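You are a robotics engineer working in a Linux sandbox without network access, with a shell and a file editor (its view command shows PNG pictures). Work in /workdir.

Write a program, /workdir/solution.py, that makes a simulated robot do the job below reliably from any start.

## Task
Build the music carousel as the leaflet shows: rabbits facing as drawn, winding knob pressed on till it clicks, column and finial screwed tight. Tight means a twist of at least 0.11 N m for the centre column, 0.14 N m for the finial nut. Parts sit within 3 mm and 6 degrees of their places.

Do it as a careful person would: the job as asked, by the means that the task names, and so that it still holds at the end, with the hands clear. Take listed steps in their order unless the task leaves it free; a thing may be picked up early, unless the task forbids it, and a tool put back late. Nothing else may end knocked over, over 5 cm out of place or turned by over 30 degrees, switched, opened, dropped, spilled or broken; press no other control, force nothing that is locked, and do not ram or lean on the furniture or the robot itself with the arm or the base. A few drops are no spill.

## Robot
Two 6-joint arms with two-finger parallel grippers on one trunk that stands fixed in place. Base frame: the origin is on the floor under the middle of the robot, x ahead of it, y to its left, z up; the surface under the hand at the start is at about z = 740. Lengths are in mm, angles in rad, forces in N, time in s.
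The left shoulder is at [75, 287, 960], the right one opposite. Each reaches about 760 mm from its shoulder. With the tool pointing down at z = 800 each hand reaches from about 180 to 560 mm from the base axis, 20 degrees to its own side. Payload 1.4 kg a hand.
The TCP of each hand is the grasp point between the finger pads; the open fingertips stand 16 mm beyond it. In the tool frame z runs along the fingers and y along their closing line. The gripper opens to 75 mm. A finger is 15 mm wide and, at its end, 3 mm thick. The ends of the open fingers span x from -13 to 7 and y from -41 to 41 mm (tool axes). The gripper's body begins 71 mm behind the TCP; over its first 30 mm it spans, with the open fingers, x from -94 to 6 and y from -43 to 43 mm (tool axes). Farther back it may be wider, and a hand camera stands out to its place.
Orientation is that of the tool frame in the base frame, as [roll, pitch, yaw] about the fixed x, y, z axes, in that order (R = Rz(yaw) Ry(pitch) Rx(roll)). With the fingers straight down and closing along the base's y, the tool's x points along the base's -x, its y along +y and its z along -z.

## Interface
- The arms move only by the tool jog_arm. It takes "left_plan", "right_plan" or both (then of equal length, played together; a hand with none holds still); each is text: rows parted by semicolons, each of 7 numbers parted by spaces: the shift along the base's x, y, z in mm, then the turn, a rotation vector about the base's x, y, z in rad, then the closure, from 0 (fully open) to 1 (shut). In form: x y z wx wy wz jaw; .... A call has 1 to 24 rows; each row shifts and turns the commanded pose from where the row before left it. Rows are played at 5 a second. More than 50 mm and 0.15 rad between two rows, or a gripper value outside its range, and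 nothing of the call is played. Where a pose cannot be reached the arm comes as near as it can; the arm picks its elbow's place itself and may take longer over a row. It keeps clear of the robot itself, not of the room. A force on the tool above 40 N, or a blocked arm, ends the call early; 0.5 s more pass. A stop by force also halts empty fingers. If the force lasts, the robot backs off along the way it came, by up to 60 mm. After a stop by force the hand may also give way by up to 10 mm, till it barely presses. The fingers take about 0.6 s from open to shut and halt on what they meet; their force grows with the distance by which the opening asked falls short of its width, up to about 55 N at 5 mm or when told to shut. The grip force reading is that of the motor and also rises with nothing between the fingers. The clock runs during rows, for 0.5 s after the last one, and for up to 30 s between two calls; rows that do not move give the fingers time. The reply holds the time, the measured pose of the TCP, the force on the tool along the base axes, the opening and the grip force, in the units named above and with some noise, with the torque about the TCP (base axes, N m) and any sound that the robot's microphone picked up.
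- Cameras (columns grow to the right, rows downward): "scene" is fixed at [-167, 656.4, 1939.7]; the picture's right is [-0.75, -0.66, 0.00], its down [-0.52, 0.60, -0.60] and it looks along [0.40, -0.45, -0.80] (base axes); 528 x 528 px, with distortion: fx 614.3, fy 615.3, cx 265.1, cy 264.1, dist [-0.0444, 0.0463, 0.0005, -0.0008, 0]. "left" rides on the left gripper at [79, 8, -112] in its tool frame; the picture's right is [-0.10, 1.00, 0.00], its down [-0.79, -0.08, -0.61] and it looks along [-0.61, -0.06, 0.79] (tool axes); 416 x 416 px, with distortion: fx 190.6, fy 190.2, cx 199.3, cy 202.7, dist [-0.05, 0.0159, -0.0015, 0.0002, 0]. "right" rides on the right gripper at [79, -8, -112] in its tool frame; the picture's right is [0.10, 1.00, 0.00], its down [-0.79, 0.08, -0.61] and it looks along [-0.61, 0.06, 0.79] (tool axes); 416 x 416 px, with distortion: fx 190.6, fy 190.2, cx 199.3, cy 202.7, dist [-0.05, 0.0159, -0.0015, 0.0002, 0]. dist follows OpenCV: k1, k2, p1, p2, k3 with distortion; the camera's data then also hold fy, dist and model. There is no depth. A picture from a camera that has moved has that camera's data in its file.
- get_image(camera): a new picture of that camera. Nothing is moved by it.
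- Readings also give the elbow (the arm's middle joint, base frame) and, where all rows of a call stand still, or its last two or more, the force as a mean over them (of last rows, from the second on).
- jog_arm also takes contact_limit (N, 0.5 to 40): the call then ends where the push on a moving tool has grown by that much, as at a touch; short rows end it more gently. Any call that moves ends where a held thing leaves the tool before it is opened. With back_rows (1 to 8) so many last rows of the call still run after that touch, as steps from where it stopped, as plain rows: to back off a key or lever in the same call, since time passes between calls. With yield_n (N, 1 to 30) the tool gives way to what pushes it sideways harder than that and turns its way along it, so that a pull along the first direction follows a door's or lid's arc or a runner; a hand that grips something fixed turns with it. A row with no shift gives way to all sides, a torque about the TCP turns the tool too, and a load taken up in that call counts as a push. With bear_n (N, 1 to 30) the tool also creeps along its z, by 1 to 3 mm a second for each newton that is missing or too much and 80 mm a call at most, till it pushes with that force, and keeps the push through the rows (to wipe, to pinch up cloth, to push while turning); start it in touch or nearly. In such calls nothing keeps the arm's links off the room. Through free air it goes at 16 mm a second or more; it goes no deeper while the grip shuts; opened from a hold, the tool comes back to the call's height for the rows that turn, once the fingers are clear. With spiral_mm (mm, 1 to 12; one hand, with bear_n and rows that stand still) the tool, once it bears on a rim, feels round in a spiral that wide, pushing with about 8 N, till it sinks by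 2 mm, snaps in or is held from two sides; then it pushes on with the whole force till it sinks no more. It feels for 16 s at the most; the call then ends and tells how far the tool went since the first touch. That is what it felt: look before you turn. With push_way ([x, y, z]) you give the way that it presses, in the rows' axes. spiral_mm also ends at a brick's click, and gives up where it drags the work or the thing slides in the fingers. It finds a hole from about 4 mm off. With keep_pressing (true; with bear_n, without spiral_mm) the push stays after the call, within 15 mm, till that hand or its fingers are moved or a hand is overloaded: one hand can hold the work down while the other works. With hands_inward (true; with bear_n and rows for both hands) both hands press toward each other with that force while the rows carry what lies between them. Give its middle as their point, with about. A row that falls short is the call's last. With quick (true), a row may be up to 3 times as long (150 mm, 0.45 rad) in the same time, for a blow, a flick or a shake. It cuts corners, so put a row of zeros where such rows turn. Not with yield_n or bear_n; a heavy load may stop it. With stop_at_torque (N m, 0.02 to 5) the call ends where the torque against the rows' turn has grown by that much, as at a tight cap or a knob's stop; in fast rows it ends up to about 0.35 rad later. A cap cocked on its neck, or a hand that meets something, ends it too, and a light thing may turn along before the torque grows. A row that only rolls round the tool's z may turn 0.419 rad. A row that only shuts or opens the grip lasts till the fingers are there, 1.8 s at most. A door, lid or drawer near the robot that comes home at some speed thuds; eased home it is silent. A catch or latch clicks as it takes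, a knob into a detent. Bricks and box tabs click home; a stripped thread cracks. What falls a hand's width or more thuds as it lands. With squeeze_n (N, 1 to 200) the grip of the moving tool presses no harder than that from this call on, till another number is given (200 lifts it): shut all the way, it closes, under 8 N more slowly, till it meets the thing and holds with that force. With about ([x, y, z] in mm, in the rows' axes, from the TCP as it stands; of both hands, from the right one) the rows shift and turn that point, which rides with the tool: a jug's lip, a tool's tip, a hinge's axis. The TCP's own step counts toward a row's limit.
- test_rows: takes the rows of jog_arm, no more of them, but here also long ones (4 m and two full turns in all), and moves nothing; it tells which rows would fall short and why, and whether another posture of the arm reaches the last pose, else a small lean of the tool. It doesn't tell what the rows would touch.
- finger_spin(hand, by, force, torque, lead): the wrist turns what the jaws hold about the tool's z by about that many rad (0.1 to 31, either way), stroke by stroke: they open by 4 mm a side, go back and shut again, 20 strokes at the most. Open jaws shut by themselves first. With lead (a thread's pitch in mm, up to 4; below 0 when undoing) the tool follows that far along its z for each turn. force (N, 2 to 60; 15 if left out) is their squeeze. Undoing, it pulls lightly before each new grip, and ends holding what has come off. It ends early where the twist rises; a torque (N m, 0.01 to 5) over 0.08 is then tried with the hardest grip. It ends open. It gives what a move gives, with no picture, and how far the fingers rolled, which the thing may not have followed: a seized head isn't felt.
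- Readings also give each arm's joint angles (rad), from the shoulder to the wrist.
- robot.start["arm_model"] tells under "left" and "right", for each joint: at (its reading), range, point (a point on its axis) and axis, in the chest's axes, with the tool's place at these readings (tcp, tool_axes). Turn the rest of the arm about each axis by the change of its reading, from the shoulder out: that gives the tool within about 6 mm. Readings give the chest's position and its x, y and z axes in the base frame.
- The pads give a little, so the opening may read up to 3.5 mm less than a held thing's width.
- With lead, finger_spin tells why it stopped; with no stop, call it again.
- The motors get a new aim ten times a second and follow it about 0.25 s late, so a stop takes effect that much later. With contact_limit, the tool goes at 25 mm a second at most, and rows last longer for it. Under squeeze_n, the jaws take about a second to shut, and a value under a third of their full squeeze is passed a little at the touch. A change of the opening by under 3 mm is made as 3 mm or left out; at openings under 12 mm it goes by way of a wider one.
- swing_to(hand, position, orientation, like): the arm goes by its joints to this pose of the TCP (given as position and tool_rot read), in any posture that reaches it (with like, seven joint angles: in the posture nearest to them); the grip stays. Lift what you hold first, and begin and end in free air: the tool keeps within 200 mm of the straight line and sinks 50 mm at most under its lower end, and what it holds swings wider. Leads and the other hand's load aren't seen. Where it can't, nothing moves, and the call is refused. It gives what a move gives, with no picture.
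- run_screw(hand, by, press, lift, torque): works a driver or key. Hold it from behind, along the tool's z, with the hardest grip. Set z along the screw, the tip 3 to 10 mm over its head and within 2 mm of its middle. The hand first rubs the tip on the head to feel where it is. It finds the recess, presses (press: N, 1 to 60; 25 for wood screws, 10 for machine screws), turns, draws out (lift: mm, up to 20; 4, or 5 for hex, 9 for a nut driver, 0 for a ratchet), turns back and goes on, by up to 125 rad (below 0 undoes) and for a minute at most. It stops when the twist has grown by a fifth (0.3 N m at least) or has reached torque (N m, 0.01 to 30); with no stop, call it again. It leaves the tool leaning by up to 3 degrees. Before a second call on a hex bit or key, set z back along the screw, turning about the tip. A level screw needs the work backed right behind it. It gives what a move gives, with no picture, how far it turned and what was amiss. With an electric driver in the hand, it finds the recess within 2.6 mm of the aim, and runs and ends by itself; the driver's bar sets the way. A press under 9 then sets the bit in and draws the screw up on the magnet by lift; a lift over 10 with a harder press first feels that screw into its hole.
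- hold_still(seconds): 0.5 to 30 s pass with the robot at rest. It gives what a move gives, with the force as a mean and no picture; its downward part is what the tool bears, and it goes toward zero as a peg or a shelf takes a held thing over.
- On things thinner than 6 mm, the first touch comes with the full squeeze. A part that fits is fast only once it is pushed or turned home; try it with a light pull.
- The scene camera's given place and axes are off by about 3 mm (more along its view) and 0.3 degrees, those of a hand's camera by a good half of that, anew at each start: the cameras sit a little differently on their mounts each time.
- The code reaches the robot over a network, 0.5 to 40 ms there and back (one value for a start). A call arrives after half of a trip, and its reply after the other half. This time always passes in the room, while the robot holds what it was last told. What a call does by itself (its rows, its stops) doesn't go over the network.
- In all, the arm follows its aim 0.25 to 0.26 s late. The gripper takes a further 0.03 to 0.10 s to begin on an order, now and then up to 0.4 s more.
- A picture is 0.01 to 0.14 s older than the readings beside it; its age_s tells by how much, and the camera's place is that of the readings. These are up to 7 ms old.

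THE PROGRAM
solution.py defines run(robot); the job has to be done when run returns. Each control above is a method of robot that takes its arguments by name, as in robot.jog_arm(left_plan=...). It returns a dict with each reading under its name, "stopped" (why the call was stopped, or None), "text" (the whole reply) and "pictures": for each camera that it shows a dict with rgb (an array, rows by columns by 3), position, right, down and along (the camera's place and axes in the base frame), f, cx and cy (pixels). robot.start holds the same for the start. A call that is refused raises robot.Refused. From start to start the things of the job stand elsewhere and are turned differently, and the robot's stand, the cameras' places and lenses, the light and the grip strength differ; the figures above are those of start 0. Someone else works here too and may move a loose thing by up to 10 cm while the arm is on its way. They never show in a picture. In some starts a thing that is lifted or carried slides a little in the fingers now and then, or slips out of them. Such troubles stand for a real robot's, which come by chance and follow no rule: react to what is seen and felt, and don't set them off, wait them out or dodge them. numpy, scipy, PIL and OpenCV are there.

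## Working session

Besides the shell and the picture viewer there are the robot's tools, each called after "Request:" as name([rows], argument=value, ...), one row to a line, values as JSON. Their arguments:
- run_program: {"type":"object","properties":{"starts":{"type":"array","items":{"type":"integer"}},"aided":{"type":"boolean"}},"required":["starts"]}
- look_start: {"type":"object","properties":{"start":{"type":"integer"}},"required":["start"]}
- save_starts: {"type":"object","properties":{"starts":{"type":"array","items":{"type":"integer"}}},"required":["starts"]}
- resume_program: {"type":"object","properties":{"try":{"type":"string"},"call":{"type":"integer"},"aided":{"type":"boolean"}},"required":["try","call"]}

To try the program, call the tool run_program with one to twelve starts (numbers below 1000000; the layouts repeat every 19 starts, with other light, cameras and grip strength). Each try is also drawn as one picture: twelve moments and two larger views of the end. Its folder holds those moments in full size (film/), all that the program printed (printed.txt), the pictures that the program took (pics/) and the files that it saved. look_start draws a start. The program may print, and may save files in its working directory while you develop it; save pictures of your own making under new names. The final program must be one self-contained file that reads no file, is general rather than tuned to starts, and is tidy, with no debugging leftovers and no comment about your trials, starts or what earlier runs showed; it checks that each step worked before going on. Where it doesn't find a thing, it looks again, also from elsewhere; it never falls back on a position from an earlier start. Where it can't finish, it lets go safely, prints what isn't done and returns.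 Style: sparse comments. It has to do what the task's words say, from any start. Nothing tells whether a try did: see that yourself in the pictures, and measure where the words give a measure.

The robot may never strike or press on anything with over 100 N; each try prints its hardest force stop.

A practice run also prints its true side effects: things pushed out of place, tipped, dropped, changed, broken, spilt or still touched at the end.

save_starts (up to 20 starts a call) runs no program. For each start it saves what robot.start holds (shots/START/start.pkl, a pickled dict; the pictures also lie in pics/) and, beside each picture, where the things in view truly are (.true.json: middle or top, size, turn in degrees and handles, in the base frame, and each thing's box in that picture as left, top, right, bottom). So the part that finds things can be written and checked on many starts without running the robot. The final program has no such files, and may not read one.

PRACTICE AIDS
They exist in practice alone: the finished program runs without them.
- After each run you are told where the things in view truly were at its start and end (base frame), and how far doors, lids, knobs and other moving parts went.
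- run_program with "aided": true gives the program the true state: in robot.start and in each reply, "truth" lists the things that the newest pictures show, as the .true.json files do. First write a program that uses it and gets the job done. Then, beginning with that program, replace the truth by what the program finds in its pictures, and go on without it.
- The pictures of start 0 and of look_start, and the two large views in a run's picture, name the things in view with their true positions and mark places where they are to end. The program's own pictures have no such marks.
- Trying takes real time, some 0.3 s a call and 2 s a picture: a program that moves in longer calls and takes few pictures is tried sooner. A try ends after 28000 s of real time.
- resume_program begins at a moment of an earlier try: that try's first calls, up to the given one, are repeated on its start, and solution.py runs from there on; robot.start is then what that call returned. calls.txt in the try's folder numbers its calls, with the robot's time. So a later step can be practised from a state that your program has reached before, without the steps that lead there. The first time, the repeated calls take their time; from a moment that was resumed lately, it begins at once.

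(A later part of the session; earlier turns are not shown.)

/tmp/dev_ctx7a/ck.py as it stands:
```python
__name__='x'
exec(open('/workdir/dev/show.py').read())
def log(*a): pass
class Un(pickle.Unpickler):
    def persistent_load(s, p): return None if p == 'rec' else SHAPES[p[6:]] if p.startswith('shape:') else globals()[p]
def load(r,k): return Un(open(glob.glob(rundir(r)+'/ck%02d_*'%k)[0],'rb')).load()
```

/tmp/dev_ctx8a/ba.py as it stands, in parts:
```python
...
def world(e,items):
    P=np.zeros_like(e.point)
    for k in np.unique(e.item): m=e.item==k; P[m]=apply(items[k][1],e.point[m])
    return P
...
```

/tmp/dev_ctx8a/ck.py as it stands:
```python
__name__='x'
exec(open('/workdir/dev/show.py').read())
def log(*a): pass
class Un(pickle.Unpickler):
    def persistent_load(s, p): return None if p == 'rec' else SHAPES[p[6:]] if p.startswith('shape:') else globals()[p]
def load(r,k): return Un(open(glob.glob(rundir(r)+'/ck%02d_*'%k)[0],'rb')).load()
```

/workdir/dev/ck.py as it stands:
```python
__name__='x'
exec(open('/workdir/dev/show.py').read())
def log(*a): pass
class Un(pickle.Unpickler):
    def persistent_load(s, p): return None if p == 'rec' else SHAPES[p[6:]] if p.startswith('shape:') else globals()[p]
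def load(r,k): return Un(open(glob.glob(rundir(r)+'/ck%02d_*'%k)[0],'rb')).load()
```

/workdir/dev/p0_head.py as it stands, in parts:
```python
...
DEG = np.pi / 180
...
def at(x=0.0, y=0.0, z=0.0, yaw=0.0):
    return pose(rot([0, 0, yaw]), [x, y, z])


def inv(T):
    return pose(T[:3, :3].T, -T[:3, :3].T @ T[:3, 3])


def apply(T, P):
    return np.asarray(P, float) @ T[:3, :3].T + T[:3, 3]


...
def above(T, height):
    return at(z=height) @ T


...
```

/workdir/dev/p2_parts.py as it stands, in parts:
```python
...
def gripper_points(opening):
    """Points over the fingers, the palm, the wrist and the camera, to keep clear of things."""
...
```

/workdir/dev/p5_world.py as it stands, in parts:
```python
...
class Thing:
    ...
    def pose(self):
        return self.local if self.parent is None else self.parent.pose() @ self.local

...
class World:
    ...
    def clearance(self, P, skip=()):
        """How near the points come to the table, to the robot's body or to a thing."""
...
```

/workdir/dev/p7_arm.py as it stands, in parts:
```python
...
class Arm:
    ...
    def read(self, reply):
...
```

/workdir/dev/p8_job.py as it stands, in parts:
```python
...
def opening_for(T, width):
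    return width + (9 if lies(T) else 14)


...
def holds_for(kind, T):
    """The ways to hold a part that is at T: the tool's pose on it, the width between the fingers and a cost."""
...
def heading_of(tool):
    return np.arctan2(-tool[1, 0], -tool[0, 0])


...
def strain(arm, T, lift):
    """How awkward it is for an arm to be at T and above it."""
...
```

View /workdir/v/a.png

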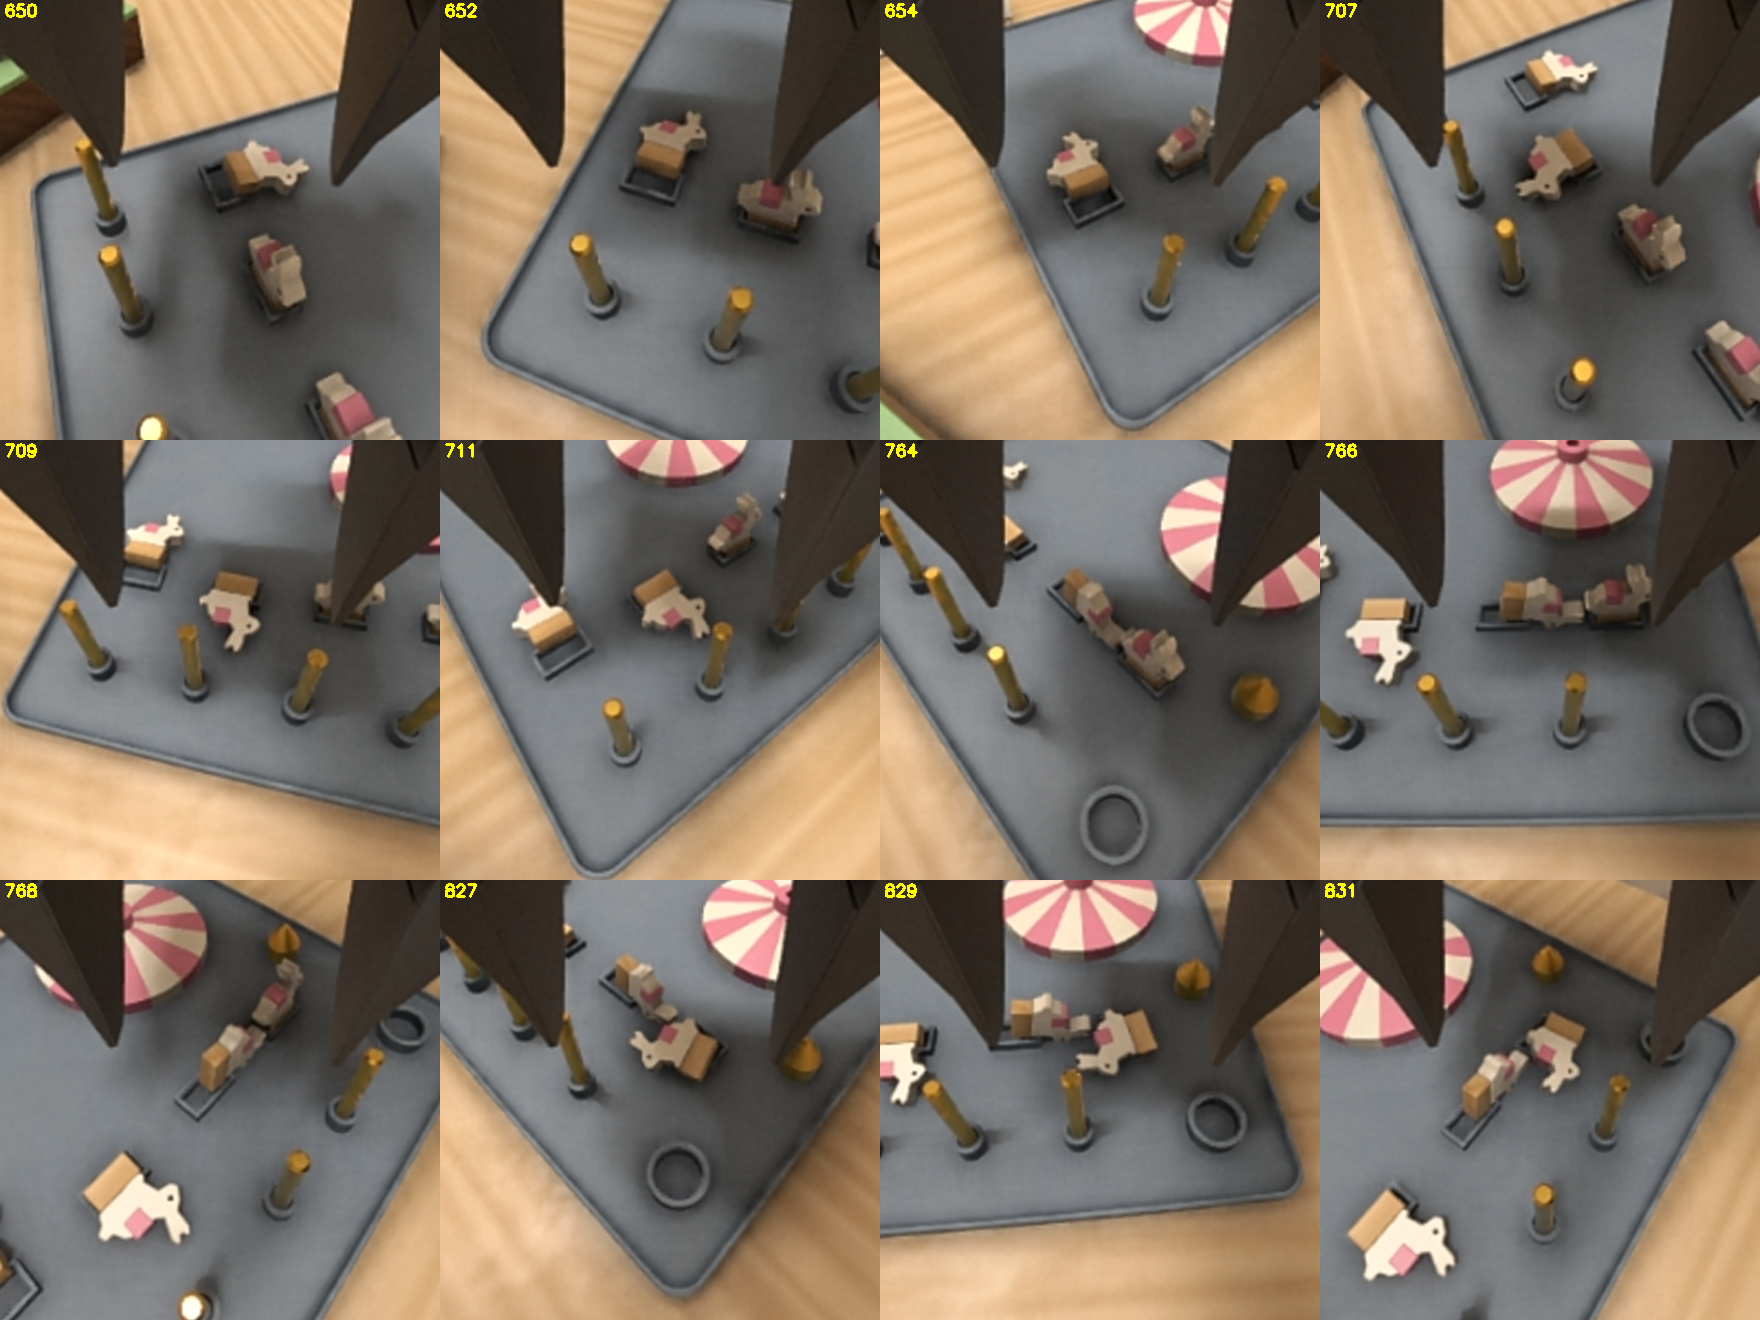

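```bash
cd /workdir && cat > dev/rb.py <<'E'
exec(open('/workdir/dev/ck.py').read())
from collections import Counter
for r,k,i in [('030_start57',60,0),('030_start57',61,1),('030_start57',62,2),('030_start57',63,3),('030_start63',61,1),('030_start63',62,2)]:
    job=load(r,k); part=job.parts['rabbit'][i]; T=part.pose()
    print(r,k,T[:3,3].round(),T[:3,:3].round(2).tolist())
    for hold,width,cost in holds_for('rabbit',T):
        U=T@hold; P=gripper_points(opening_for(T,width))
        room=[round(job.world.clearance(apply(above(U,h),P),[part]),1) for h in (0,3,15)]
        st=[round(strain(a,U,25),1) for a in job.arms]
        if min(st)<99: print('  ',width,(inv(T)@U@at(z=10))[:3,3].round(),'tilt',round(np.arcsin(U[2,0])/-DEG),'head',round(heading_of(U)/DEG),[float(x) for x in room],[float(x) for x in st])
E
python dev/rb.py 2>&1 | cut -c1-150 | head -100; cat dev/p5_world.py | sed -n 1,70p
```

```text
030_start57 60 [ 483. -189.  756.] [[-0.05, -0.14, 0.99], [-1.0, 0.02, -0.04], [-0.02, -0.99, -0.14]]
   8.5 [ 6. -2. 42.] tilt 0 head -3 [1.1, 4.1, 16.1] [inf, 0.5]
   8.5 [ 6. -2. 42.] tilt 14 head -3 [0.0, 3.0, 15.0] [inf, 0.0]
   24.2 [0. 1. 4.] tilt 0 head -3 [-0.2, -0.2, 11.5] [inf, 0.0]
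   24.2 [0. 1. 4.] tilt 14 head -3 [-0.2, -0.2, 10.5] [inf, 0.0]
   24.2 [0. 1. 4.] tilt 25 head -3 [-0.1, -0.1, 9.7] [inf, 0.0]
   24.2 [0. 0. 4.] tilt 34 head -3 [-0.3, -0.3, 9.9] [inf, 0.1]
030_start57 61 [ 480. -252.  759.] [[0.01, -0.19, -0.98], [-1.0, 0.0, -0.01], [0.0, 0.98, -0.19]]
   8.5 [ 6.  2. 41.] tilt 25 head 0 [-0.5, 0.9, 1.4] [inf, 0.0]
   8.5 [ 6.  2. 41.] tilt 34 head 0 [-0.3, 1.0, 1.5] [inf, 0.0]
   8.5 [ 6.  2. 43.] tilt 25 head 0 [-0.5, 1.0, 1.6] [inf, 0.0]
   8.5 [ 6.  3. 43.] tilt 34 head 0 [-0.3, 1.2, 1.4] [inf, 0.0]
   24.2 [-0. -1.  7.] tilt 0 head 0 [-0.3, 2.0, 14.0] [inf, 0.0]
   24.2 [-0. -0.  7.] tilt 14 head 0 [-0.2, 0.9, 12.9] [inf, 0.0]
   24.2 [-0. -0.  6.] tilt 25 head 0 [-0.2, 0.2, 12.2] [inf, 0.0]
   24.2 [0. 0. 6.] tilt 34 head 0 [-0.2, 0.4, 12.4] [inf, 0.0]
030_start57 62 [ 476. -319.  772.] [[-0.8, -0.6, -0.01], [-0.11, 0.17, -0.98], [0.59, -0.78, -0.21]]
   8.5 [ 6. -0. 43.] tilt 34 head 89 [-2.0, -1.6, 5.3] [inf, 2.6]
   8.5 [ 6.  0. 43.] tilt -38 head -91 [-3.0, -2.9, -2.4] [inf, 0.9]
   8.5 [ 6.  0. 43.] tilt -32 head -91 [-3.0, -3.1, -2.6] [inf, 0.7]
   8.5 [ 6.  0. 43.] tilt -15 head -91 [-3.1, -3.2, -1.1] [inf, 0.6]
   8.5 [ 5.  1. 43.] tilt 0 head -91 [-2.9, -1.5, 4.4] [inf, 0.6]
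   8.5 [ 6.  0. 45.] tilt 25 head 89 [-2.9, -1.6, 3.2] [inf, 1.8]
   8.5 [ 6. -0. 45.] tilt 34 head 89 [-2.9, -2.2, 3.5] [inf, 2.7]
   24.2 [-0.  0.  4.] tilt -15 head -91 [11.4, 14.4, 22.0] [inf, 0.7]
   24.2 [-1.  1.  4.] tilt 0 head -91 [11.4, 14.4, 26.4] [inf, 0.7]
   24.2 [-1.  1.  4.] tilt 14 head -91 [10.4, 13.4, 25.4] [inf, 0.9]
   24.2 [-1.  1.  4.] tilt 25 head -91 [9.6, 12.6, 24.6] [inf, 1.1]
   24.2 [-0.  0.  4.] tilt 34 head -91 [9.8, 12.8, 24.8] [inf, 1.5]
   24.2 [ 0. -0.  6.] tilt -38 head 89 [8.5, 9.0, 18.7] [inf, 0.9]
   24.2 [ 0. -0.  6.] tilt -32 head 89 [11.4, 14.4, 20.1] [inf, 0.8]
   24.2 [ 0. -0.  6.] tilt -15 head 89 [11.4, 14.4, 26.3] [inf, 0.8]
   24.2 [-0.  1.  7.] tilt 0 head 89 [11.4, 14.4, 26.4] [inf, 0.8]
   24.2 [-0.  0.  7.] tilt 14 head 89 [10.4, 13.4, 25.4] [inf, 1.0]
   24.2 [-0.  0.  6.] tilt 25 head 89 [9.6, 12.6, 24.6] [inf, 1.3]
   24.2 [ 0. -0.  6.] tilt 34 head 89 [9.8, 12.8, 24.8] [inf, 1.9]
030_start57 63 [ 468. -397.  758.] [[-0.94, -0.22, -0.24], [-0.26, 0.06, 0.96], [-0.2, 0.97, -0.12]]
   8.5 [ 6.  1. 41.] tilt 14 head -76 [-4.4, -4.3, -1.8] [inf, 0.5]
   8.5 [ 6.  1. 41.] tilt 25 head -76 [-3.4, -3.0, -2.8] [inf, 0.7]
   8.5 [ 6.  2. 41.] tilt 34 head -76 [-2.9, -4.5, -3.5] [inf, 0.9]
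   8.5 [ 6.  2. 43.] tilt 14 head -76 [-3.0, -3.6, -2.8] [inf, 0.5]
   8.5 [ 6.  2. 43.] tilt 25 head -76 [-4.0, -4.7, -3.1] [inf, 0.7]
   8.5 [ 6.  2. 43.] tilt 34 head -76 [-3.2, -2.6, -2.8] [inf, 0.9]
   8.5 [ 6.  2. 42.] tilt -15 head 104 [-4.1, -3.7, -3.0] [inf, 1.4]
   8.5 [ 6.  1. 42.] tilt 0 head 104 [-4.3, -4.2, -2.9] [inf, 1.9]
   8.5 [ 6.  2. 45.] tilt 14 head -76 [-3.2, -3.5, -3.2] [inf, 0.5]
   24.2 [-0.  0.  6.] tilt -15 head -76 [-1.1, 1.2, 13.2] [inf, 0.4]
   24.2 [ 0. -1.  7.] tilt 0 head -76 [-0.7, 1.2, 13.2] [inf, 0.4]
   24.2 [ 0. -1.  7.] tilt 14 head -76 [-0.7, 0.5, 12.1] [inf, 0.5]
   24.2 [ 0. -0.  6.] tilt 25 head -76 [-1.0, 0.1, 11.0] [inf, 0.6]
030_start63 61 [ 503. -245.  750.] [[0.69, -0.12, -0.71], [0.72, 0.13, 0.68], [0.02, -0.98, 0.18]]
   8.5 [ 6.  1. 41.] tilt 25 head -44 [0.6, 1.8, 11.5] [inf, 0.5]
   8.5 [ 6.  1. 43.] tilt 14 head -44 [-0.7, 0.6, 12.6] [inf, 0.4]
   8.5 [ 6.  1. 43.] tilt 25 head -44 [0.4, 0.4, 11.8] [inf, 0.5]
   8.5 [ 6.  0. 43.] tilt 34 head -44 [0.3, 1.4, 12.0] [inf, 0.6]
   8.5 [ 6.  1. 45.] tilt 0 head -44 [-1.0, 2.0, 14.0] [inf, 0.3]
   24.2 [ 0. -2.  7.] tilt -15 head -44 [0.2, 0.2, 9.2] [inf, 1.2]
   24.2 [ 0. -1.  7.] tilt 0 head -44 [0.9, 1.1, 9.2] [inf, 0.2]
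   24.2 [ 0. -1.  7.] tilt 14 head -44 [0.1, 1.4, 8.1] [inf, 0.3]
   24.2 [ 0. -1.  7.] tilt 25 head -44 [-0.6, 2.1, 7.4] [inf, 0.4]
030_start63 62 [ 466. -325.  758.] [[0.56, -0.24, -0.79], [-0.81, 0.01, -0.58], [0.15, 0.97, -0.19]]
   8.5 [ 6.  2. 41.] tilt 34 head 36 [-2.2, -2.2, -2.2] [inf, 0.4]
   8.5 [ 6.  2. 43.] tilt 25 head 36 [-2.1, -2.1, -2.0] [inf, 0.3]
   8.5 [ 6.  2. 43.] tilt 34 head 36 [-2.5, -2.5, -2.5] [inf, 0.4]
   24.2 [0. 0. 6.] tilt -15 head 36 [-1.0, 0.7, 12.7] [inf, 0.4]
   24.2 [-0. -1.  7.] tilt 0 head 36 [-0.3, 0.7, 12.7] [inf, 0.1]
   24.2 [-0. -0.  7.] tilt 14 head 36 [-0.5, 0.1, 11.6] [inf, 0.2]
   24.2 [-0. -0.  6.] tilt 25 head 36 [-1.0, -0.8, 9.4] [inf, 0.3]
   24.2 [0. 0. 6.] tilt 34 head 36 [-0.6, -0.6, 7.8] [inf, 0.4]


# ---------------------------------------------------------------- where things are

def spread(xy, z=0.03, tilt=0.02, yaw=0.0):
    """Standard deviations of a pose, from millimetres and degrees."""
    return np.array([xy, xy, z, tilt * DEG, tilt * DEG, yaw * DEG])


class Thing:
    """A part or a camera. Its pose is held in the frame of what carries it."""
    ESTIMATES = ("parent", "local", "shown", "seen")

    def __init__(self, kind, parent, local, shape=None):
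        self.kind, self.parent, self.local, self.shape = kind, parent, local, shape or SHAPES.get(kind)
        self.index = np.arange(0)
        self.shown, self.seen = 0.0, 0.0

    def pose(self):
        return self.local if self.parent is None else self.parent.pose() @ self.local

    def shift(self, d):
        self.local = nudged(self.local, d)

    def rides_on(self, other):
        return self is other or isinstance(self.parent, Thing) and self.parent.rides_on(other)

    def twists(self, size):
        """The motion about the base's origin for a unit change of each estimated number."""
        M = np.zeros((6, size)) if self.parent is None else self.parent.twists(size)
        if len(self.index):
            R = np.eye(3) if self.parent is None else self.parent.pose()[:3, :3]
            M[:, self.index] = np.block([[R, np.cross(self.pose()[:3, 3], R.T).T], [np.zeros((3, 3)), R]])
        return M


class World:
    """One Kalman filter over the things, the cameras and the arms' errors, fed with edges."""

    def __init__(self):
        self.nodes, self.things, self.cov = [], [], np.zeros((0, 0))
        self.random = np.random.default_rng(0)

    def enrol(self, node, sigma):
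        node.index = len(self.cov) + np.arange(len(sigma))
        self.cov = block_diag(self.cov, np.diag(np.square(sigma)))
        self.nodes.append(node)
        if getattr(node, "shape", None):
            self.things.append(node)
        return node

    def loosen(self, thing, sigma, pivot=None):
        """Allows for a shift, and for a turn about a pivot given in the carrier's frame."""
        A = np.diag(sigma)
        if pivot is not None:
            A[:3, 3:] = np.cross(A[3:, 3:], thing.local[:3, 3] - pivot).T
        self.cov[np.ix_(thing.index, thing.index)] += A @ A.T

    def put(self, thing, parent, local, sigma, pivot=None):
        thing.parent, thing.local = parent, local
        self.cov[thing.index] = self.cov[:, thing.index] = 0
        self.loosen(thing, sigma, pivot)

    def evolve(self, node, keep, sigma):
        """Lets a node's numbers fade to a share of themselves and take on new noise."""
        self.cov[node.index] *= keep[:, None]
        self.cov[:, node.index] *= keep
        self.cov[node.index, node.index] += np.square(sigma)

    def shift(self, d):
```

```bash
cd /workdir && awk -F'[][ ]' '$2>=991 && $2<=1090' runs/030_start57/log.txt | grep -v settle | sed 's/np.float64//g; s/array//g' | cut -c1-150 | head -90
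```

```text
[991 2208s]   guess [ 412. -298.  778.] 1 -78 285.48 512.82 [1.59 1.67 1.64]
[991 2208s]   guess [ 412. -298.  778.] 1 -87 283.36 512.49 [1.59 1.67 1.64]
[991 2208s]   guess [ 412. -298.  778.] 1 -42 286.36 514.94 [1.59 1.67 1.64]
[991 2208s]   guess [ 439. -297.  740.] 90 -84 0.0 0.0 []
[991 2208s]   guess [ 439. -297.  740.] 90 96 0.0 0.0 []
[991 2208s]   guess [ 439. -297.  740.] 90 96 0.0 0.0 []
[991 2208s]   guess [ 439. -297.  740.] 90 -84 0.0 0.0 []
[991 2208s]   guess [ 431. -275.  740.] 90 137 0.0 0.0 []
[991 2208s] sighted pole (([ 412.16, -297.79,  777.82]), (0.7613809109387703))
[991 2208s] way pole 0.27 right [ 7.7 -0.   0.5  1.9  0.6  0.   0.2] [7.3 0.8 0.5 1.5 0.9 0.  0. ]
[993 2214s] seen pole 0.95 44.74 0.77
[996 2218s] align [0.1  0.2  1.26]
[998 2220s] grip 6.6 7.2 [-0.87  0.24 -0.81 -0.1  -0.5  -0.04] 0.93
[1000 2222s] held 0.93 43.12 [-0.66  0.35 -0.83 -0.31 -0.27  0.1 ] 6.6
[1003 2229s] held 0.53 45.02 [-1.16  0.4  -0.77 -0.37 -0.7   0.14] 6.6
[1007 2233s] align [ 0.74 -0.51  0.45]
[1011 2237s] align [-0.58 -0.07 -0.05]
[1012 2240s] entered [-0.47 -1.26  7.34] level 10.4
[1013 2244s] jiggled [-0.18 -1.2   7.18]
[1014 2244s] down [-0.38 -0.76  8.99] 0.53 (([ 1.52, -0.98,  0.54]), 0.64)
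[1019 2249s] align [ 1.32 -0.14  2.06]
[1022 2252s] align [-0.55 -1.34 -0.69]
[1024 2253s] align [-0.15  0.02  0.4 ]
[1025 2256s] entered [ 0.13 -0.68  7.27] level 10.4
[1026 2260s] jiggled [ 0.36 -0.28  7.21]
[1027 2260s] down [ 0.47 -0.27  8.74] 0.56 (([ 1.69, -0.92,  0.37]), 0.65)
[1031 2264s] align [ 0.44 -0.81  3.12]
[1034 2266s] align [-0.74 -0.75  0.33]
[1037 2269s] align [ 0.37 -0.57  0.32]
[1038 2272s] entered [0.91 1.42 6.22] level 10.4
[1040 2274s] down [1.13 1.87 7.93] 0.6 (([ 2.  , -0.77,  0.35]), 0.67)
[1045 2278s] align [ 0.54 -0.36  2.07]
[1048 2281s] align [-1.02 -0.86  0.59]
[1050 2283s] align [-0.62 -0.64  0.03]
[1051 2286s] entered [-0.52 -0.82  5.86] level 9.93
[1053 2287s] down [-0.37 -0.3   7.23] 0.61 (([ 1.95, -0.68,  0.72]), 0.69)
[1057 2291s] align [-0.61 -1.13  1.56]
[1061 2295s] align [-0.44 -0.65  0.13]
[1062 2298s] entered [-1.28  0.25  5.11] level 9.23
[1064 2300s] down [-0.93  1.55  6.3 ] 0.67 (([ 2.03, -1.  ,  1.48]), 0.63)
[1069 2304s] align [-1.43 -1.45  2.8 ]
[1073 2308s] align [-1.32 -1.23  0.12]
[1077 2312s] align [ 0.25 -1.18  1.01]
[1078 2315s] entered [ 0.66 -1.61 -1.13] level 8.3
[1079 2315s] down [ 0.96 -1.72 -1.37] 0.83 (([0.41, 1.17, 3.99]), 0.67)
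[1081 2319s] straightened 3.99 1.32
[1085 2324s] aside 0.15 36.28 -0.27
[1087 2328s]   stays pole 5.15 2.16 5.17 [ 1.92 -0.27 -1.98  1.83 13.32  0.34]
[1087 2328s] placed pole [-0.16 -0.07  0.02  1.   -2.23  0.02] 0.17 31.17 0.19
[1087 2328s] TROUBLE the pole has left its seat
```

```bash
cd /workdir && cat dev/tr.py dev/tt.py; cat dev/p4_kin.py dev/p7_arm.py
```

```text
# tr.py RUN word a-b : truth against the estimate for things whose name holds the word
__name__='x'
exec(open('/workdir/dev/show.py').read())
d=rundir(sys.argv[1]); words=sys.argv[2].split(','); a,b=map(int,sys.argv[3].split('-'))
obs={o[0]:o for o in stream(d+'/obs.pkl') if a<=o[0]<=b}
for c in stream(d+'/calls.pkl'):
    if c[0] in obs and c[3].get('truth'):
        tr=c[3]['truth']; tr=tr['things'] if isinstance(tr,dict) else tr
        for w in words:
            for t in tr:
                if w.replace('_',' ') in t['name']:
                    E=[(k,T,s) for k,T,s,_ in obs[c[0]][4]['things'] if w.replace('_',' ') in k]
                    k,T,s=min(E,key=lambda e:norm(apply(e[1],SHAPES[e[0]].ball[0])-t['centre']))
                    print(c[0],t['name'],np.round(t['centre']).astype(int),'yaw',t.get('yaw'),'tilt',t.get('tilt'),'| est-true',apply(T,SHAPES[k].ball[0])-t['centre'],'yaw %.1f tilt %.1f seen %.2f'%(yaw_of(T)/DEG,lean(T)/DEG,s))
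# tt.py RUN... : turntable yaw (against the deck) and tilt by step, true / estimated
__name__='x'
exec(open('/workdir/dev/show.py').read())
import re
for d in [d for r in sys.argv[1:] for d in sorted(glob.glob('/workdir/runs/%s*'%r))]:
    steps=[(int(m[1]),int(m[2])) for m in re.finditer(r'\[(\d+) \d+s\] ==== step (\d+)',open(d+'/log.txt').read())]
    obs={o[0]:o[4]['things'] for o in stream(d+'/obs.pkl')}; out={}
    for c in stream(d+'/calls.pkl'):
        if c[0] in obs and c[3].get('truth'):
            tr=c[3]['truth']; tr=tr['things'] if isinstance(tr,dict) else tr
            T={t['name']:t for t in tr}; a,b=T.get('carousel turntable'),T.get('carousel deck')
            if a and b and a['centre'][2]<812 and norm(np.subtract(a['centre'],b['centre'])[:2])<30:
                E={k:U for k,U,_,_ in obs[c[0]]}
                k=[s for n,s in steps if n<=c[0]-1][-1]
                out[k]='%d:%+d/%+d,%d'%(k,a['yaw']-b['yaw'],round(wrap(yaw_of(E['turntable'])-yaw_of(E['deck']))/DEG),a.get('tilt') or 0)
    print(d.split('/')[-1],*out.values())
# ---------------------------------------------------------------- arm geometry

SIDE = {"left": -1, "right": 1}
FOREARM = np.hypot(245, 60)
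LOW = np.array([-2.5, -1.45, 0.45, -1.45, -1.45, -1.98])
HIGH = np.array([2.5, 1.97, 2.97, 1.45, 1.45, 1.98])
STIFFNESS = np.array([80.0, 80, 80, 10, 10, 10]) * 1000
MASSES = (0.0, 1.47, 0.98, 0.47, 0.40, 0.75)


def tool_axes(yaw, tilt):
    """Fingers down, leaning forward by tilt, the camera behind them."""
    return rot([0, 0, yaw]) @ rot([0, np.pi - tilt, 0])


def chain(hand, q):
    """The tool's pose, and the joints' points and axes."""
    p, R = np.array([60, -300 * SIDE[hand], 960.0]), np.eye(3)
    points, axes = [], []
    for angle, k, link in zip(q, (2, 1, 1, 1, 0, 2),
                              ([20, 0, 0], [0, 0, 264], [-60, 0, 245], [0, 0, 74], [0, 0, 0], [44, 0, 166.3])):
        points.append(p)
        axes.append(R[:, k])
        R = R @ rot(np.eye(3)[k] * angle)
        p = p + R @ link
    return pose(R, p), np.array(points), np.array(axes)


def forward(hand, q):
    return chain(hand, q)[0]


def jacobian(hand, q, point=None):
    T, points, axes = chain(hand, q)
    return np.vstack([np.cross(axes, (T[:3, 3] if point is None else point) - points).T, axes.T])


def joints(hand, T):
    """Joint angles for a tool pose; the arm is stretched toward a pose that it can't reach."""
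    c = apply(T, [-44, 0, -166.3]) - [60, -300 * SIDE[hand], 960]
    heading = np.arctan2(c[1], c[0])
    M = rot([0, 0, -heading]) @ T[:3, :3]
    pitch = np.arctan2(M[0, 2], M[2, 2]) % (2 * np.pi)
    r, h = np.hypot(c[0], c[1]) - 20 - 74 * np.sin(pitch), c[2] - 74 * np.cos(pitch)
    bend = np.arccos(np.clip((r * r + h * h - 264 ** 2 - FOREARM ** 2) / (2 * 264 * FOREARM), -1, 1))
    shoulder = np.arctan2(r, h) - np.arctan2(FOREARM * np.sin(bend), 264 + FOREARM * np.cos(bend))
    elbow = bend + np.arctan2(60, 245)
    M = rot([0, -pitch, 0]) @ M
    sway = np.arctan2(-M[1, 2], M[2, 2])
    M = rot([-sway, 0, 0]) @ M
    return np.array([heading, shoulder, elbow, pitch - shoulder - elbow, sway, np.arctan2(M[1, 0], M[0, 0])])


def reach(hand, T, point=(0, 0, 0)):
    """Joint angles within their range. Where the arm falls short, the tool leans outward about its point."""
    q, pivot = joints(hand, T), at(*apply(T, point))
    step = pivot @ pose(rot([0.01 * np.sin(q[0]), -0.01 * np.cos(q[0]), 0]), np.zeros(3)) @ inv(pivot)
    for _ in range(70):
        if q[2] >= LOW[2] and q[3] <= HIGH[3]:
            break
        T = step @ T
        q = joints(hand, T)
    return np.clip(q, LOW, HIGH)


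def weight_torques(hand, q):
    T, points, axes = chain(hand, q)
    ends = np.vstack([points, apply(T, [-44, 0, -20])])
    middles = (ends[:-1] + ends[1:]) / 2
    return np.array([sum(axes[j] @ np.cross(middles[k] - points[j], [0, 0, -0.00981 * MASSES[k]])
                         for k in range(j, 6)) for j in range(6)])




# ---------------------------------------------------------------- arms

FRICTION = np.array([1.5, 5, 3.5, 2, 2.3, 2]) / 1000
# The true joint angles differ from the readings by a fixed part, a wandering part, flex under weight and backlash.
FIXED, WANDER = np.array([20, 20, 20, 35, 35, 35]) / 1000, np.array([2, 2, 2, 4, 4, 4]) / 1000
FLEX, BACKLASH = np.array([0, 1, 1, 4, 4, 0]) / 1000, np.array([1.5, 0.3, 0.3, 1, 1.5, 1.5]) / 1000
PLAY = 0.0025
PADS = (0, 0, 10)


class Trouble(Exception):
    pass


class Arm:
    """An arm with its camera. Poses are true ones: the readings, corrected by what the pictures have shown."""
    ESTIMATES = ("errors",)

    def __init__(self, robot, world, hand):
        self.robot, self.world, self.hand, side = robot, world, hand, SIDE[hand]
        self.errors = np.r_[np.zeros(18), PLAY, np.zeros(5)]
        world.enrol(self, np.r_[FIXED, WANDER, FLEX, BACKLASH])
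        self.play, self.lead, self.travelled = np.zeros((3, 6))
        self.q, self.held, self.imprint, self.width, self.jaw = None, None, None, 0.0, 0.0
        self.touching = self.clicked = False
        self.fingers = [Thing("finger", self, at(), finger_shape(s, s != side)) for s in (-1, 1)]
        self.gripper = self.fingers + [Thing("palm", self, at(), palm_shape(side))]
        self.read(robot.start)
        self.command = forward(hand, self.q)
        self.mount = inv(self.command) @ View(robot.start["pictures"][hand]).given
        self.camera = world.enrol(Thing("camera", self, self.mount), spread(1.4, 1.4, 0.2, 0.2))

    def terms(self, q, play):
        return np.hstack([np.eye(6), np.eye(6), np.diag(weight_torques(self.hand, q)), -np.diag(play)])

    def angles(self):
        return self.q + self.basis @ self.errors

    def pose(self):
        return forward(self.hand, self.angles())

    def shift(self, d):
        self.errors = self.errors + d

    def twists(self, size):
        M = np.zeros((6, size))
        M[:, self.index] = jacobian(self.hand, self.angles(), np.zeros(3)) @ self.basis
        return M

    def played(self, play, step):
        return np.clip(play + step / PLAY, -1, 1)

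    def note(self, q):
        if self.q is not None:
            self.play = self.played(self.play, q - self.q)
            self.travelled = self.travelled + np.abs(q - self.q)
        self.q, self.basis = q, self.terms(q, self.play)

    def read(self, reply):
        self.reply, self.opening = reply, reply[self.hand + "_opening"]
        R = Rotation.from_euler("xyz", reply[self.hand + "_tool_rot"]).as_matrix()
        self.note(joints(self.hand, pose(R, reply[self.hand + "_position"])))
        for finger, side in zip(self.fingers, (-1, 1)):
            finger.local = at(0, side * self.opening / 2)
        self.clicked |= any(line.startswith("heard") and ("snap" in line or "click" in line)
                            for line in reply["text"].splitlines())

    def look(self, calibrate=False, ignored=None):
        view = View(self.robot.get_image(camera=self.hand)["pictures"][self.hand])
        self.note(joints(self.hand, view.given @ inv(self.mount)))
        keep = np.ones(24)
        keep[6:12] = np.exp(-norm(self.travelled) / 1.5 - 0.004)
        self.world.evolve(self, keep, np.r_[np.zeros(6), WANDER, np.zeros(12)] * np.sqrt(1 - keep ** 2))
        self.errors, self.travelled = self.errors * keep, np.zeros(6)
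        if self.held:
            down = unit(-self.pose()[2, :3] * [1, 0, 1])
            slide = self.imprint.slide(view, down @ self.mount[:3, :3])
            if slide:
                log("SLID", self.held.kind, slide)
                self.held.shift(np.r_[slide * down, 0, 0, 0])
                self.world.loosen(self.held, spread(0.2, 0.6, 0.5), PADS)
        if calibrate:
            self.world.observe(view, self.camera, self.gripper, self.gripper)
        self.world.observe(view, self.camera, [t for t in self.world.things if t is not ignored], self.gripper)
        return view

    def trim(self, excess):
        """Learns by how much the joints trail their command, unless the tool is held up by something."""
        miss = jacobian(self.hand, self.q)[:3] @ excess
        share = 0.1 if -unit(miss) @ self.force() > 3 else 1 if norm(miss) > 2 else 0.6
        self.command = forward(self.hand, joints(self.hand, self.command) - share * excess)

    def follow(self, path, rest=1, **options):
        """Plays a row for each set of true joint angles, leading each joint by its friction and by the load."""
        rows, before, play = [], self.q, self.play
        lag = joints(self.hand, self.command) - self.lead - before
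        excess = lag - np.clip(lag, -FRICTION, FRICTION)
        if path and not self.touching:
            self.trim(excess)
        lag -= excess
        for goal, load in path:
            moving = goal - before - self.terms(goal, play) @ self.errors
            play = self.played(play, moving * (1 + 3 * (np.abs(moving) > 0.001)))
            q = goal - self.terms(goal, play) @ self.errors
            lag, before = np.clip(lag + 2 * (q - before), -FRICTION, FRICTION), q
            self.lead = jacobian(self.hand, q).T @ load / STIFFNESS
            d = gap(forward(self.hand, np.clip(q + lag + self.lead, LOW - 0.07, HIGH + 0.07)), self.command)
            pieces = int(max(norm(d[:3]) / 49, norm(d[3:]) / 0.147)) + 1
            for _ in range(pieces):
                rows.append(np.r_[np.round(d[:3] / pieces, 1), np.round(d[3:] / pieces, 3)])
                self.command = nudged(self.command, rows[-1])
        return self.play_rows(rows + [np.zeros(6)] * rest, **options)

    def play_rows(self, rows, **options):
        """Whether the rows were played to their end, and not stopped by the twist."""
        cause = ""
        for i in range(0, len(rows), 24):
            plan = ";".join(" ".join(f"{v:.3f}" for v in (*row, self.jaw)) for row in rows[i:i + 24])
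            self.read(self.robot.jog_arm(**{self.hand + "_plan": plan}, **options))
            cause = self.reply["stopped"] or "out of reach" * ("out of reach" in self.reply["text"])
            if cause:
                self.command, self.lead = forward(self.hand, self.q), np.zeros(6)
                break
        if self.held and (self.opening < self.width / 2 or "left the tool" in cause):
            part, self.held = self.held, None
            self.world.put(part, None, part.pose(), np.zeros(6))
            raise Trouble(f"the {part.kind} has slipped out")
        if cause and "torque" not in cause:
            raise Trouble(f"the {self.hand} arm was stopped: {cause}")
        return not cause

    def solve(self, T, point):
        """Joint angles for T. A small step sideways is left to the wrist, as the first joint has backlash."""
        q, first = reach(self.hand, T, point), self.angles()[0]
        if abs(q[0] - first) < 0.004:
            J = jacobian(self.hand, q, apply(T, point)) * np.array([1, 1, 1, 8, 8, 8])[:, None]
            q += np.r_[1, -np.linalg.lstsq(J[:, 1:], J[:, 0], rcond=None)[0]] * (first - q[0])
        return q

    def straight(self, start, T, pace, point=PADS, push=0.0):
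        """A straight path at about pace mm a row, which ends pushing down with a force."""
        d = gap(T, start)
        count = int(max(norm(d[:3]), norm(d[3:]) * 250) / pace) + 1
        load = np.r_[0, 0, -push, np.cross(T[:3, :3] @ point, [0, 0, -push])]
        return [(self.solve(nudged(start, d * u), point), load * u) for u in np.arange(1, count + 1) / count]

    def arc(self, a, b):
        """A path between two sets of joint angles that starts and ends gently."""
        d = gap(forward(self.hand, b), forward(self.hand, a))
        count = int(max(norm(d[:3]) / 28, np.abs(b - a).max() / 0.085, norm(d[3:]) / 0.085)) + 2
        return [(a + (b - a) * u, np.zeros(6)) for u in (1 - np.cos(np.pi * np.arange(1, count + 1) / count)) / 2]

    def line(self, T, pace=12.0, point=PADS, push=0.0, rest=1):
        self.follow(self.straight(self.pose(), T, pace, point, push), rest)

    def relax(self):
        self.touching = False
        self.line(self.pose())

    def grip(self, opening, squeeze=25):
        self.jaw = float(np.clip(1 - opening / 75, 0, 1))
        self.follow([], 2, squeeze_n=squeeze)

    def force(self):
        return np.array(self.reply[self.hand + "_contact_force"])

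    def twist(self):
        """The mean torque about the vertical that the resting tool bears."""
        readings = []
        for _ in range(3):
            self.read(self.robot.hold_still(seconds=0.5))
            readings.append(self.reply[self.hand + "_moment"][2])
        return np.mean(readings)
```

```bash
cd /workdir && python dev/tr.py 030_start57 pole,turntable 1000-1090 | awk '($2=="brass" && $5+0<400 && $5+0>300) || $3=="turntable" || /\[3[0-9][0-9] +-?[0-9]+ +8[3-9]/' | grep -v "\[378  23\|\[350 -71" | cut -c1-140 | head -70; python dev/tt.py 030_start57 030_start63; python dev/show.py 030_start57 2.2 4 1 1003 1011 1014 1040 1064 1079 1081 1085
```

```text
1000 brass pole [377  23 840] yaw -54.0 tilt 0 | est-true [-1.51  4.34  0.63] yaw -104.2 tilt 1.4 seen 0.00
1000 carousel turntable [364 -24 809] yaw -150.0 tilt 0 | est-true [-0.17  4.58  0.36] yaw -59.2 tilt 0.4 seen 0.00
1003 brass pole [377  23 840] yaw -54.0 tilt 0 | est-true [-2.2   4.16  0.65] yaw -103.9 tilt 1.4 seen 0.97
1003 brass pole [319 -11 874] yaw -32.0 tilt 1 | est-true [-0.79  4.4  -0.68] yaw 16.1 tilt 1.0 seen 0.53
1003 carousel turntable [364 -24 809] yaw -150.0 tilt 0 | est-true [-0.57  4.32  0.36] yaw -58.9 tilt 0.4 seen 0.66
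1007 brass pole [377  23 840] yaw -54.0 tilt 0 | est-true [-2.21  4.23  0.67] yaw -103.9 tilt 1.4 seen 0.00
1007 brass pole [316 -13 855] yaw -32.0 tilt 0 | est-true [-0.84  5.39 -0.51] yaw 16.3 tilt 0.5 seen 0.46
1007 carousel turntable [364 -24 809] yaw -150.0 tilt 0 | est-true [-0.58  4.38  0.38] yaw -58.9 tilt 0.5 seen 0.66
1011 brass pole [377  23 840] yaw -54.0 tilt 0 | est-true [-2.23  4.27  0.7 ] yaw -103.9 tilt 1.4 seen 0.00
1011 brass pole [317 -13 856] yaw -33.0 tilt 0 | est-true [-0.79  5.07 -0.98] yaw 15.8 tilt 0.5 seen 0.59
1011 carousel turntable [364 -24 809] yaw -150.0 tilt 0 | est-true [-0.59  4.43  0.39] yaw -58.9 tilt 0.5 seen 0.67
1014 brass pole [376  23 841] yaw -54.0 tilt 3 | est-true [-2.21  4.78 -0.42] yaw -103.7 tilt 2.4 seen 0.00
1014 brass pole [316 -14 849] yaw -32.0 tilt 0 | est-true [-0.45  5.01 -0.93] yaw 16.1 tilt 0.7 seen 0.53
1014 carousel turntable [365 -24 810] yaw -150.0 tilt 3 | est-true [-1.52  4.57 -0.52] yaw -58.7 tilt 1.6 seen 0.64
1019 brass pole [314 -13 854] yaw -32.0 tilt 2 | est-true [-0.03  5.37 -1.13] yaw 16.4 tilt 1.6 seen 0.61
1019 carousel turntable [365 -24 809] yaw -150.0 tilt 0 | est-true [-1.18  4.62  0.56] yaw -58.8 tilt 0.2 seen 0.69
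1022 brass pole [317 -13 857] yaw -33.0 tilt 1 | est-true [-0.4   6.   -1.23] yaw 15.9 tilt 1.3 seen 0.57
1022 carousel turntable [365 -24 809] yaw -150.0 tilt 0 | est-true [-1.16  4.64  0.58] yaw -58.8 tilt 0.3 seen 0.66
1024 brass pole [317 -14 856] yaw -32.0 tilt 2 | est-true [-0.45  6.04 -1.28] yaw 16.2 tilt 0.6 seen 0.52
1024 carousel turntable [365 -24 809] yaw -150.0 tilt 0 | est-true [-1.13  4.66  0.6 ] yaw -58.8 tilt 0.3 seen 0.69
1027 brass pole [374  25 841] yaw -54.0 tilt 7 | est-true [ 0.12  2.9  -0.11] yaw -103.9 tilt 2.6 seen 0.00
1027 brass pole [317 -14 849] yaw -32.0 tilt 2 | est-true [ 0.06  5.83 -1.06] yaw 15.9 tilt 0.9 seen 0.56
1027 carousel turntable [365 -24 810] yaw -150.0 tilt 3 | est-true [-1.26  4.79 -0.33] yaw -58.9 tilt 1.7 seen 0.65
1031 brass pole [315 -12 853] yaw -31.0 tilt 2 | est-true [ 0.59  6.55 -1.12] yaw 17.2 tilt 2.1 seen 0.59
1031 carousel turntable [365 -24 809] yaw -150.0 tilt 0 | est-true [-1.08  4.78  0.69] yaw -59.1 tilt 0.5 seen 0.69
1034 brass pole [317 -13 856] yaw -31.0 tilt 2 | est-true [ 0.69  6.99 -1.19] yaw 16.9 tilt 1.0 seen 0.63
1034 carousel turntable [365 -24 809] yaw -150.0 tilt 0 | est-true [-1.05  4.79  0.68] yaw -59.1 tilt 0.5 seen 0.66
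1037 brass pole [316 -13 856] yaw -31.0 tilt 3 | est-true [ 0.8   6.93 -1.12] yaw 16.9 tilt 0.7 seen 0.59
1037 carousel turntable [365 -24 809] yaw -150.0 tilt 0 | est-true [-1.06  4.82  0.7 ] yaw -59.1 tilt 0.5 seen 0.69
1040 brass pole [376  24 841] yaw -54.0 tilt 3 | est-true [-1.96  3.86  0.25] yaw -103.9 tilt 2.9 seen 0.00
1040 brass pole [316 -13 849] yaw -32.0 tilt 2 | est-true [ 1.02  6.98 -1.88] yaw 16.0 tilt 1.3 seen 0.60
1040 carousel turntable [365 -24 810] yaw -150.0 tilt 3 | est-true [-1.25  4.91 -0.23] yaw -58.9 tilt 2.0 seen 0.67
1045 brass pole [312 -15 854] yaw -33.0 tilt 3 | est-true [ 1.42  6.9  -1.47] yaw 14.9 tilt 2.6 seen 0.45
1045 carousel turntable [365 -24 809] yaw -150.0 tilt 0 | est-true [-1.07  4.88  0.78] yaw -58.9 tilt 0.8 seen 0.68
1048 brass pole [314 -16 856] yaw -33.0 tilt 3 | est-true [ 1.91  7.84 -1.77] yaw 15.0 tilt 1.6 seen 0.64
1048 carousel turntable [365 -24 809] yaw -150.0 tilt 0 | est-true [-1.03  4.86  0.77] yaw -58.9 tilt 0.8 seen 0.71
1050 brass pole [314 -16 857] yaw -33.0 tilt 4 | est-true [ 1.8   7.98 -2.15] yaw 14.9 tilt 0.9 seen 0.54
1050 carousel turntable [365 -24 809] yaw -150.0 tilt 0 | est-true [-1.02  4.88  0.76] yaw -58.9 tilt 0.8 seen 0.73
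1053 brass pole [376  24 841] yaw -54.0 tilt 3 | est-true [-2.11  3.99  0.32] yaw -103.6 tilt 2.8 seen 0.00
1053 brass pole [314 -16 849] yaw -32.0 tilt 4 | est-true [ 1.88  7.64 -2.43] yaw 15.7 tilt 1.0 seen 0.61
1053 carousel turntable [365 -24 810] yaw -150.0 tilt 3 | est-true [-1.14  4.99 -0.18] yaw -58.6 tilt 1.9 seen 0.69
1057 brass pole [377  23 840] yaw -54.0 tilt 0 | est-true [-2.21  4.84  1.37] yaw -103.6 tilt 1.8 seen 0.00
1057 brass pole [313 -14 855] yaw -33.0 tilt 4 | est-true [ 1.73  8.12 -2.7 ] yaw 15.3 tilt 2.4 seen 0.54
1057 carousel turntable [365 -24 809] yaw -150.0 tilt 0 | est-true [-1.04  5.03  0.85] yaw -58.6 tilt 0.7 seen 0.67
1061 brass pole [377  23 840] yaw -54.0 tilt 0 | est-true [-2.07  4.83  1.35] yaw -103.6 tilt 1.7 seen 0.00
1061 brass pole [313 -15 857] yaw -33.0 tilt 5 | est-true [ 2.37  8.4  -3.04] yaw 15.0 tilt 1.5 seen 0.56
1061 carousel turntable [365 -24 809] yaw -150.0 tilt 0 | est-true [-1.04  5.04  0.86] yaw -58.6 tilt 0.7 seen 0.68
1064 brass pole [373  24 841] yaw -53.0 tilt 6 | est-true [0.03 4.42 0.28] yaw -102.8 tilt 2.9 seen 0.00
1064 brass pole [312 -16 849] yaw -31.0 tilt 6 | est-true [ 2.86  9.02 -3.49] yaw 16.2 tilt 1.1 seen 0.67
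1064 carousel turntable [365 -24 810] yaw -149.0 tilt 3 | est-true [-1.25  5.16 -0.06] yaw -57.8 tilt 2.1 seen 0.63
1069 brass pole [375  24 840] yaw -48.0 tilt 0 | est-true [-2.94  4.55  1.45] yaw -100.1 tilt 1.7 seen 0.00
1069 brass pole [314 -19 853] yaw -29.0 tilt 6 | est-true [ 2.58  9.39 -2.57] yaw 18.0 tilt 2.5 seen 0.61
1069 carousel turntable [365 -24 809] yaw -146.0 tilt 0 | est-true [-1.06  5.18  0.95] yaw -55.1 tilt 0.7 seen 0.67
1073 brass pole [375  24 840] yaw -48.0 tilt 0 | est-true [-2.78  4.48  1.49] yaw -100.1 tilt 1.8 seen 0.00
1073 brass pole [315 -20 857] yaw -27.0 tilt 6 | est-true [ 2.7   9.72 -3.72] yaw 20.9 tilt 1.2 seen 0.63
1073 carousel turntable [365 -24 809] yaw -146.0 tilt 0 | est-true [-0.99  5.19  0.92] yaw -55.1 tilt 0.8 seen 0.67
1077 brass pole [375  24 840] yaw -48.0 tilt 0 | est-true [-2.65  4.49  1.49] yaw -100.1 tilt 1.7 seen 0.00
1077 brass pole [314 -20 856] yaw -26.0 tilt 7 | est-true [ 2.42  9.72 -3.47] yaw 21.0 tilt 1.0 seen 0.61
1077 carousel turntable [365 -24 809] yaw -146.0 tilt 0 | est-true [-0.97  5.2   0.93] yaw -55.1 tilt 0.8 seen 0.69
1079 brass pole [375  24 840] yaw -48.0 tilt 0 | est-true [-2.31  4.33  1.66] yaw -100.3 tilt 1.9 seen 0.00
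1079 brass pole [314 -22 844] yaw -27.0 tilt 7 | est-true [ 2.76 10.03 -3.9 ] yaw 20.7 tilt 0.5 seen 0.83
1079 carousel turntable [365 -24 809] yaw -146.0 tilt 0 | est-true [-0.9   5.21  0.92] yaw -55.3 tilt 1.2 seen 0.67
1081 brass pole [377  24 840] yaw -51.0 tilt 0 | est-true [-2.56  4.41  1.17] yaw -103.0 tilt 1.5 seen 0.00
1081 brass pole [315 -19 843] yaw -30.0 tilt 8 | est-true [ 3.02  9.85 -3.7 ] yaw 17.0 tilt 0.4 seen 0.69
1081 carousel turntable [365 -24 809] yaw -149.0 tilt 0 | est-true [-1.25  5.49  0.77] yaw -58.0 tilt 0.7 seen 0.67
1085 brass pole [377  23 840] yaw -49.0 tilt 0 | est-true [-2.53  5.32  0.75] yaw -103.3 tilt 1.3 seen 0.00
1085 carousel turntable [365 -24 809] yaw -149.0 tilt 0 | est-true [-1.25  5.19  0.68] yaw -58.3 tilt 0.2 seen 0.67
1087 brass pole [377  23 840] yaw -49.0 tilt 0 | est-true [-1.89  5.28  0.62] yaw -103.3 tilt 0.8 seen 0.98
1087 carousel turntable [365 -24 809] yaw -149.0 tilt 0 | est-true [-1.11  5.    0.7 ] yaw -58.2 tilt 0.4 seen 0.58
030_start57 8:-91/-1,0 9:-91/-1,0 10:-91/-1,0 11:-91/+0,0 12:-91/-1,0 13:-91/+0,0 14:-91/+0,0 15:-90/+0,0 16:-90/+0,1 17:-90/+0,0 18:-90/+0,0 19:-90/+0,0
030_start63 8:+0/+0,0 9:+0/+0,0 10:+2/+2,0 11:+2/+2,0 12:+2/+2,0 13:+0/+0,0 14:-2/-2,0 15:-1/-1,0 16:+0/-1,0 17:-1/-1,0 18:-1/-2,0 19:-1/-2,0
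[1003, 1011, 1014, 1040, 1064, 1079, 1081, 1085]
```

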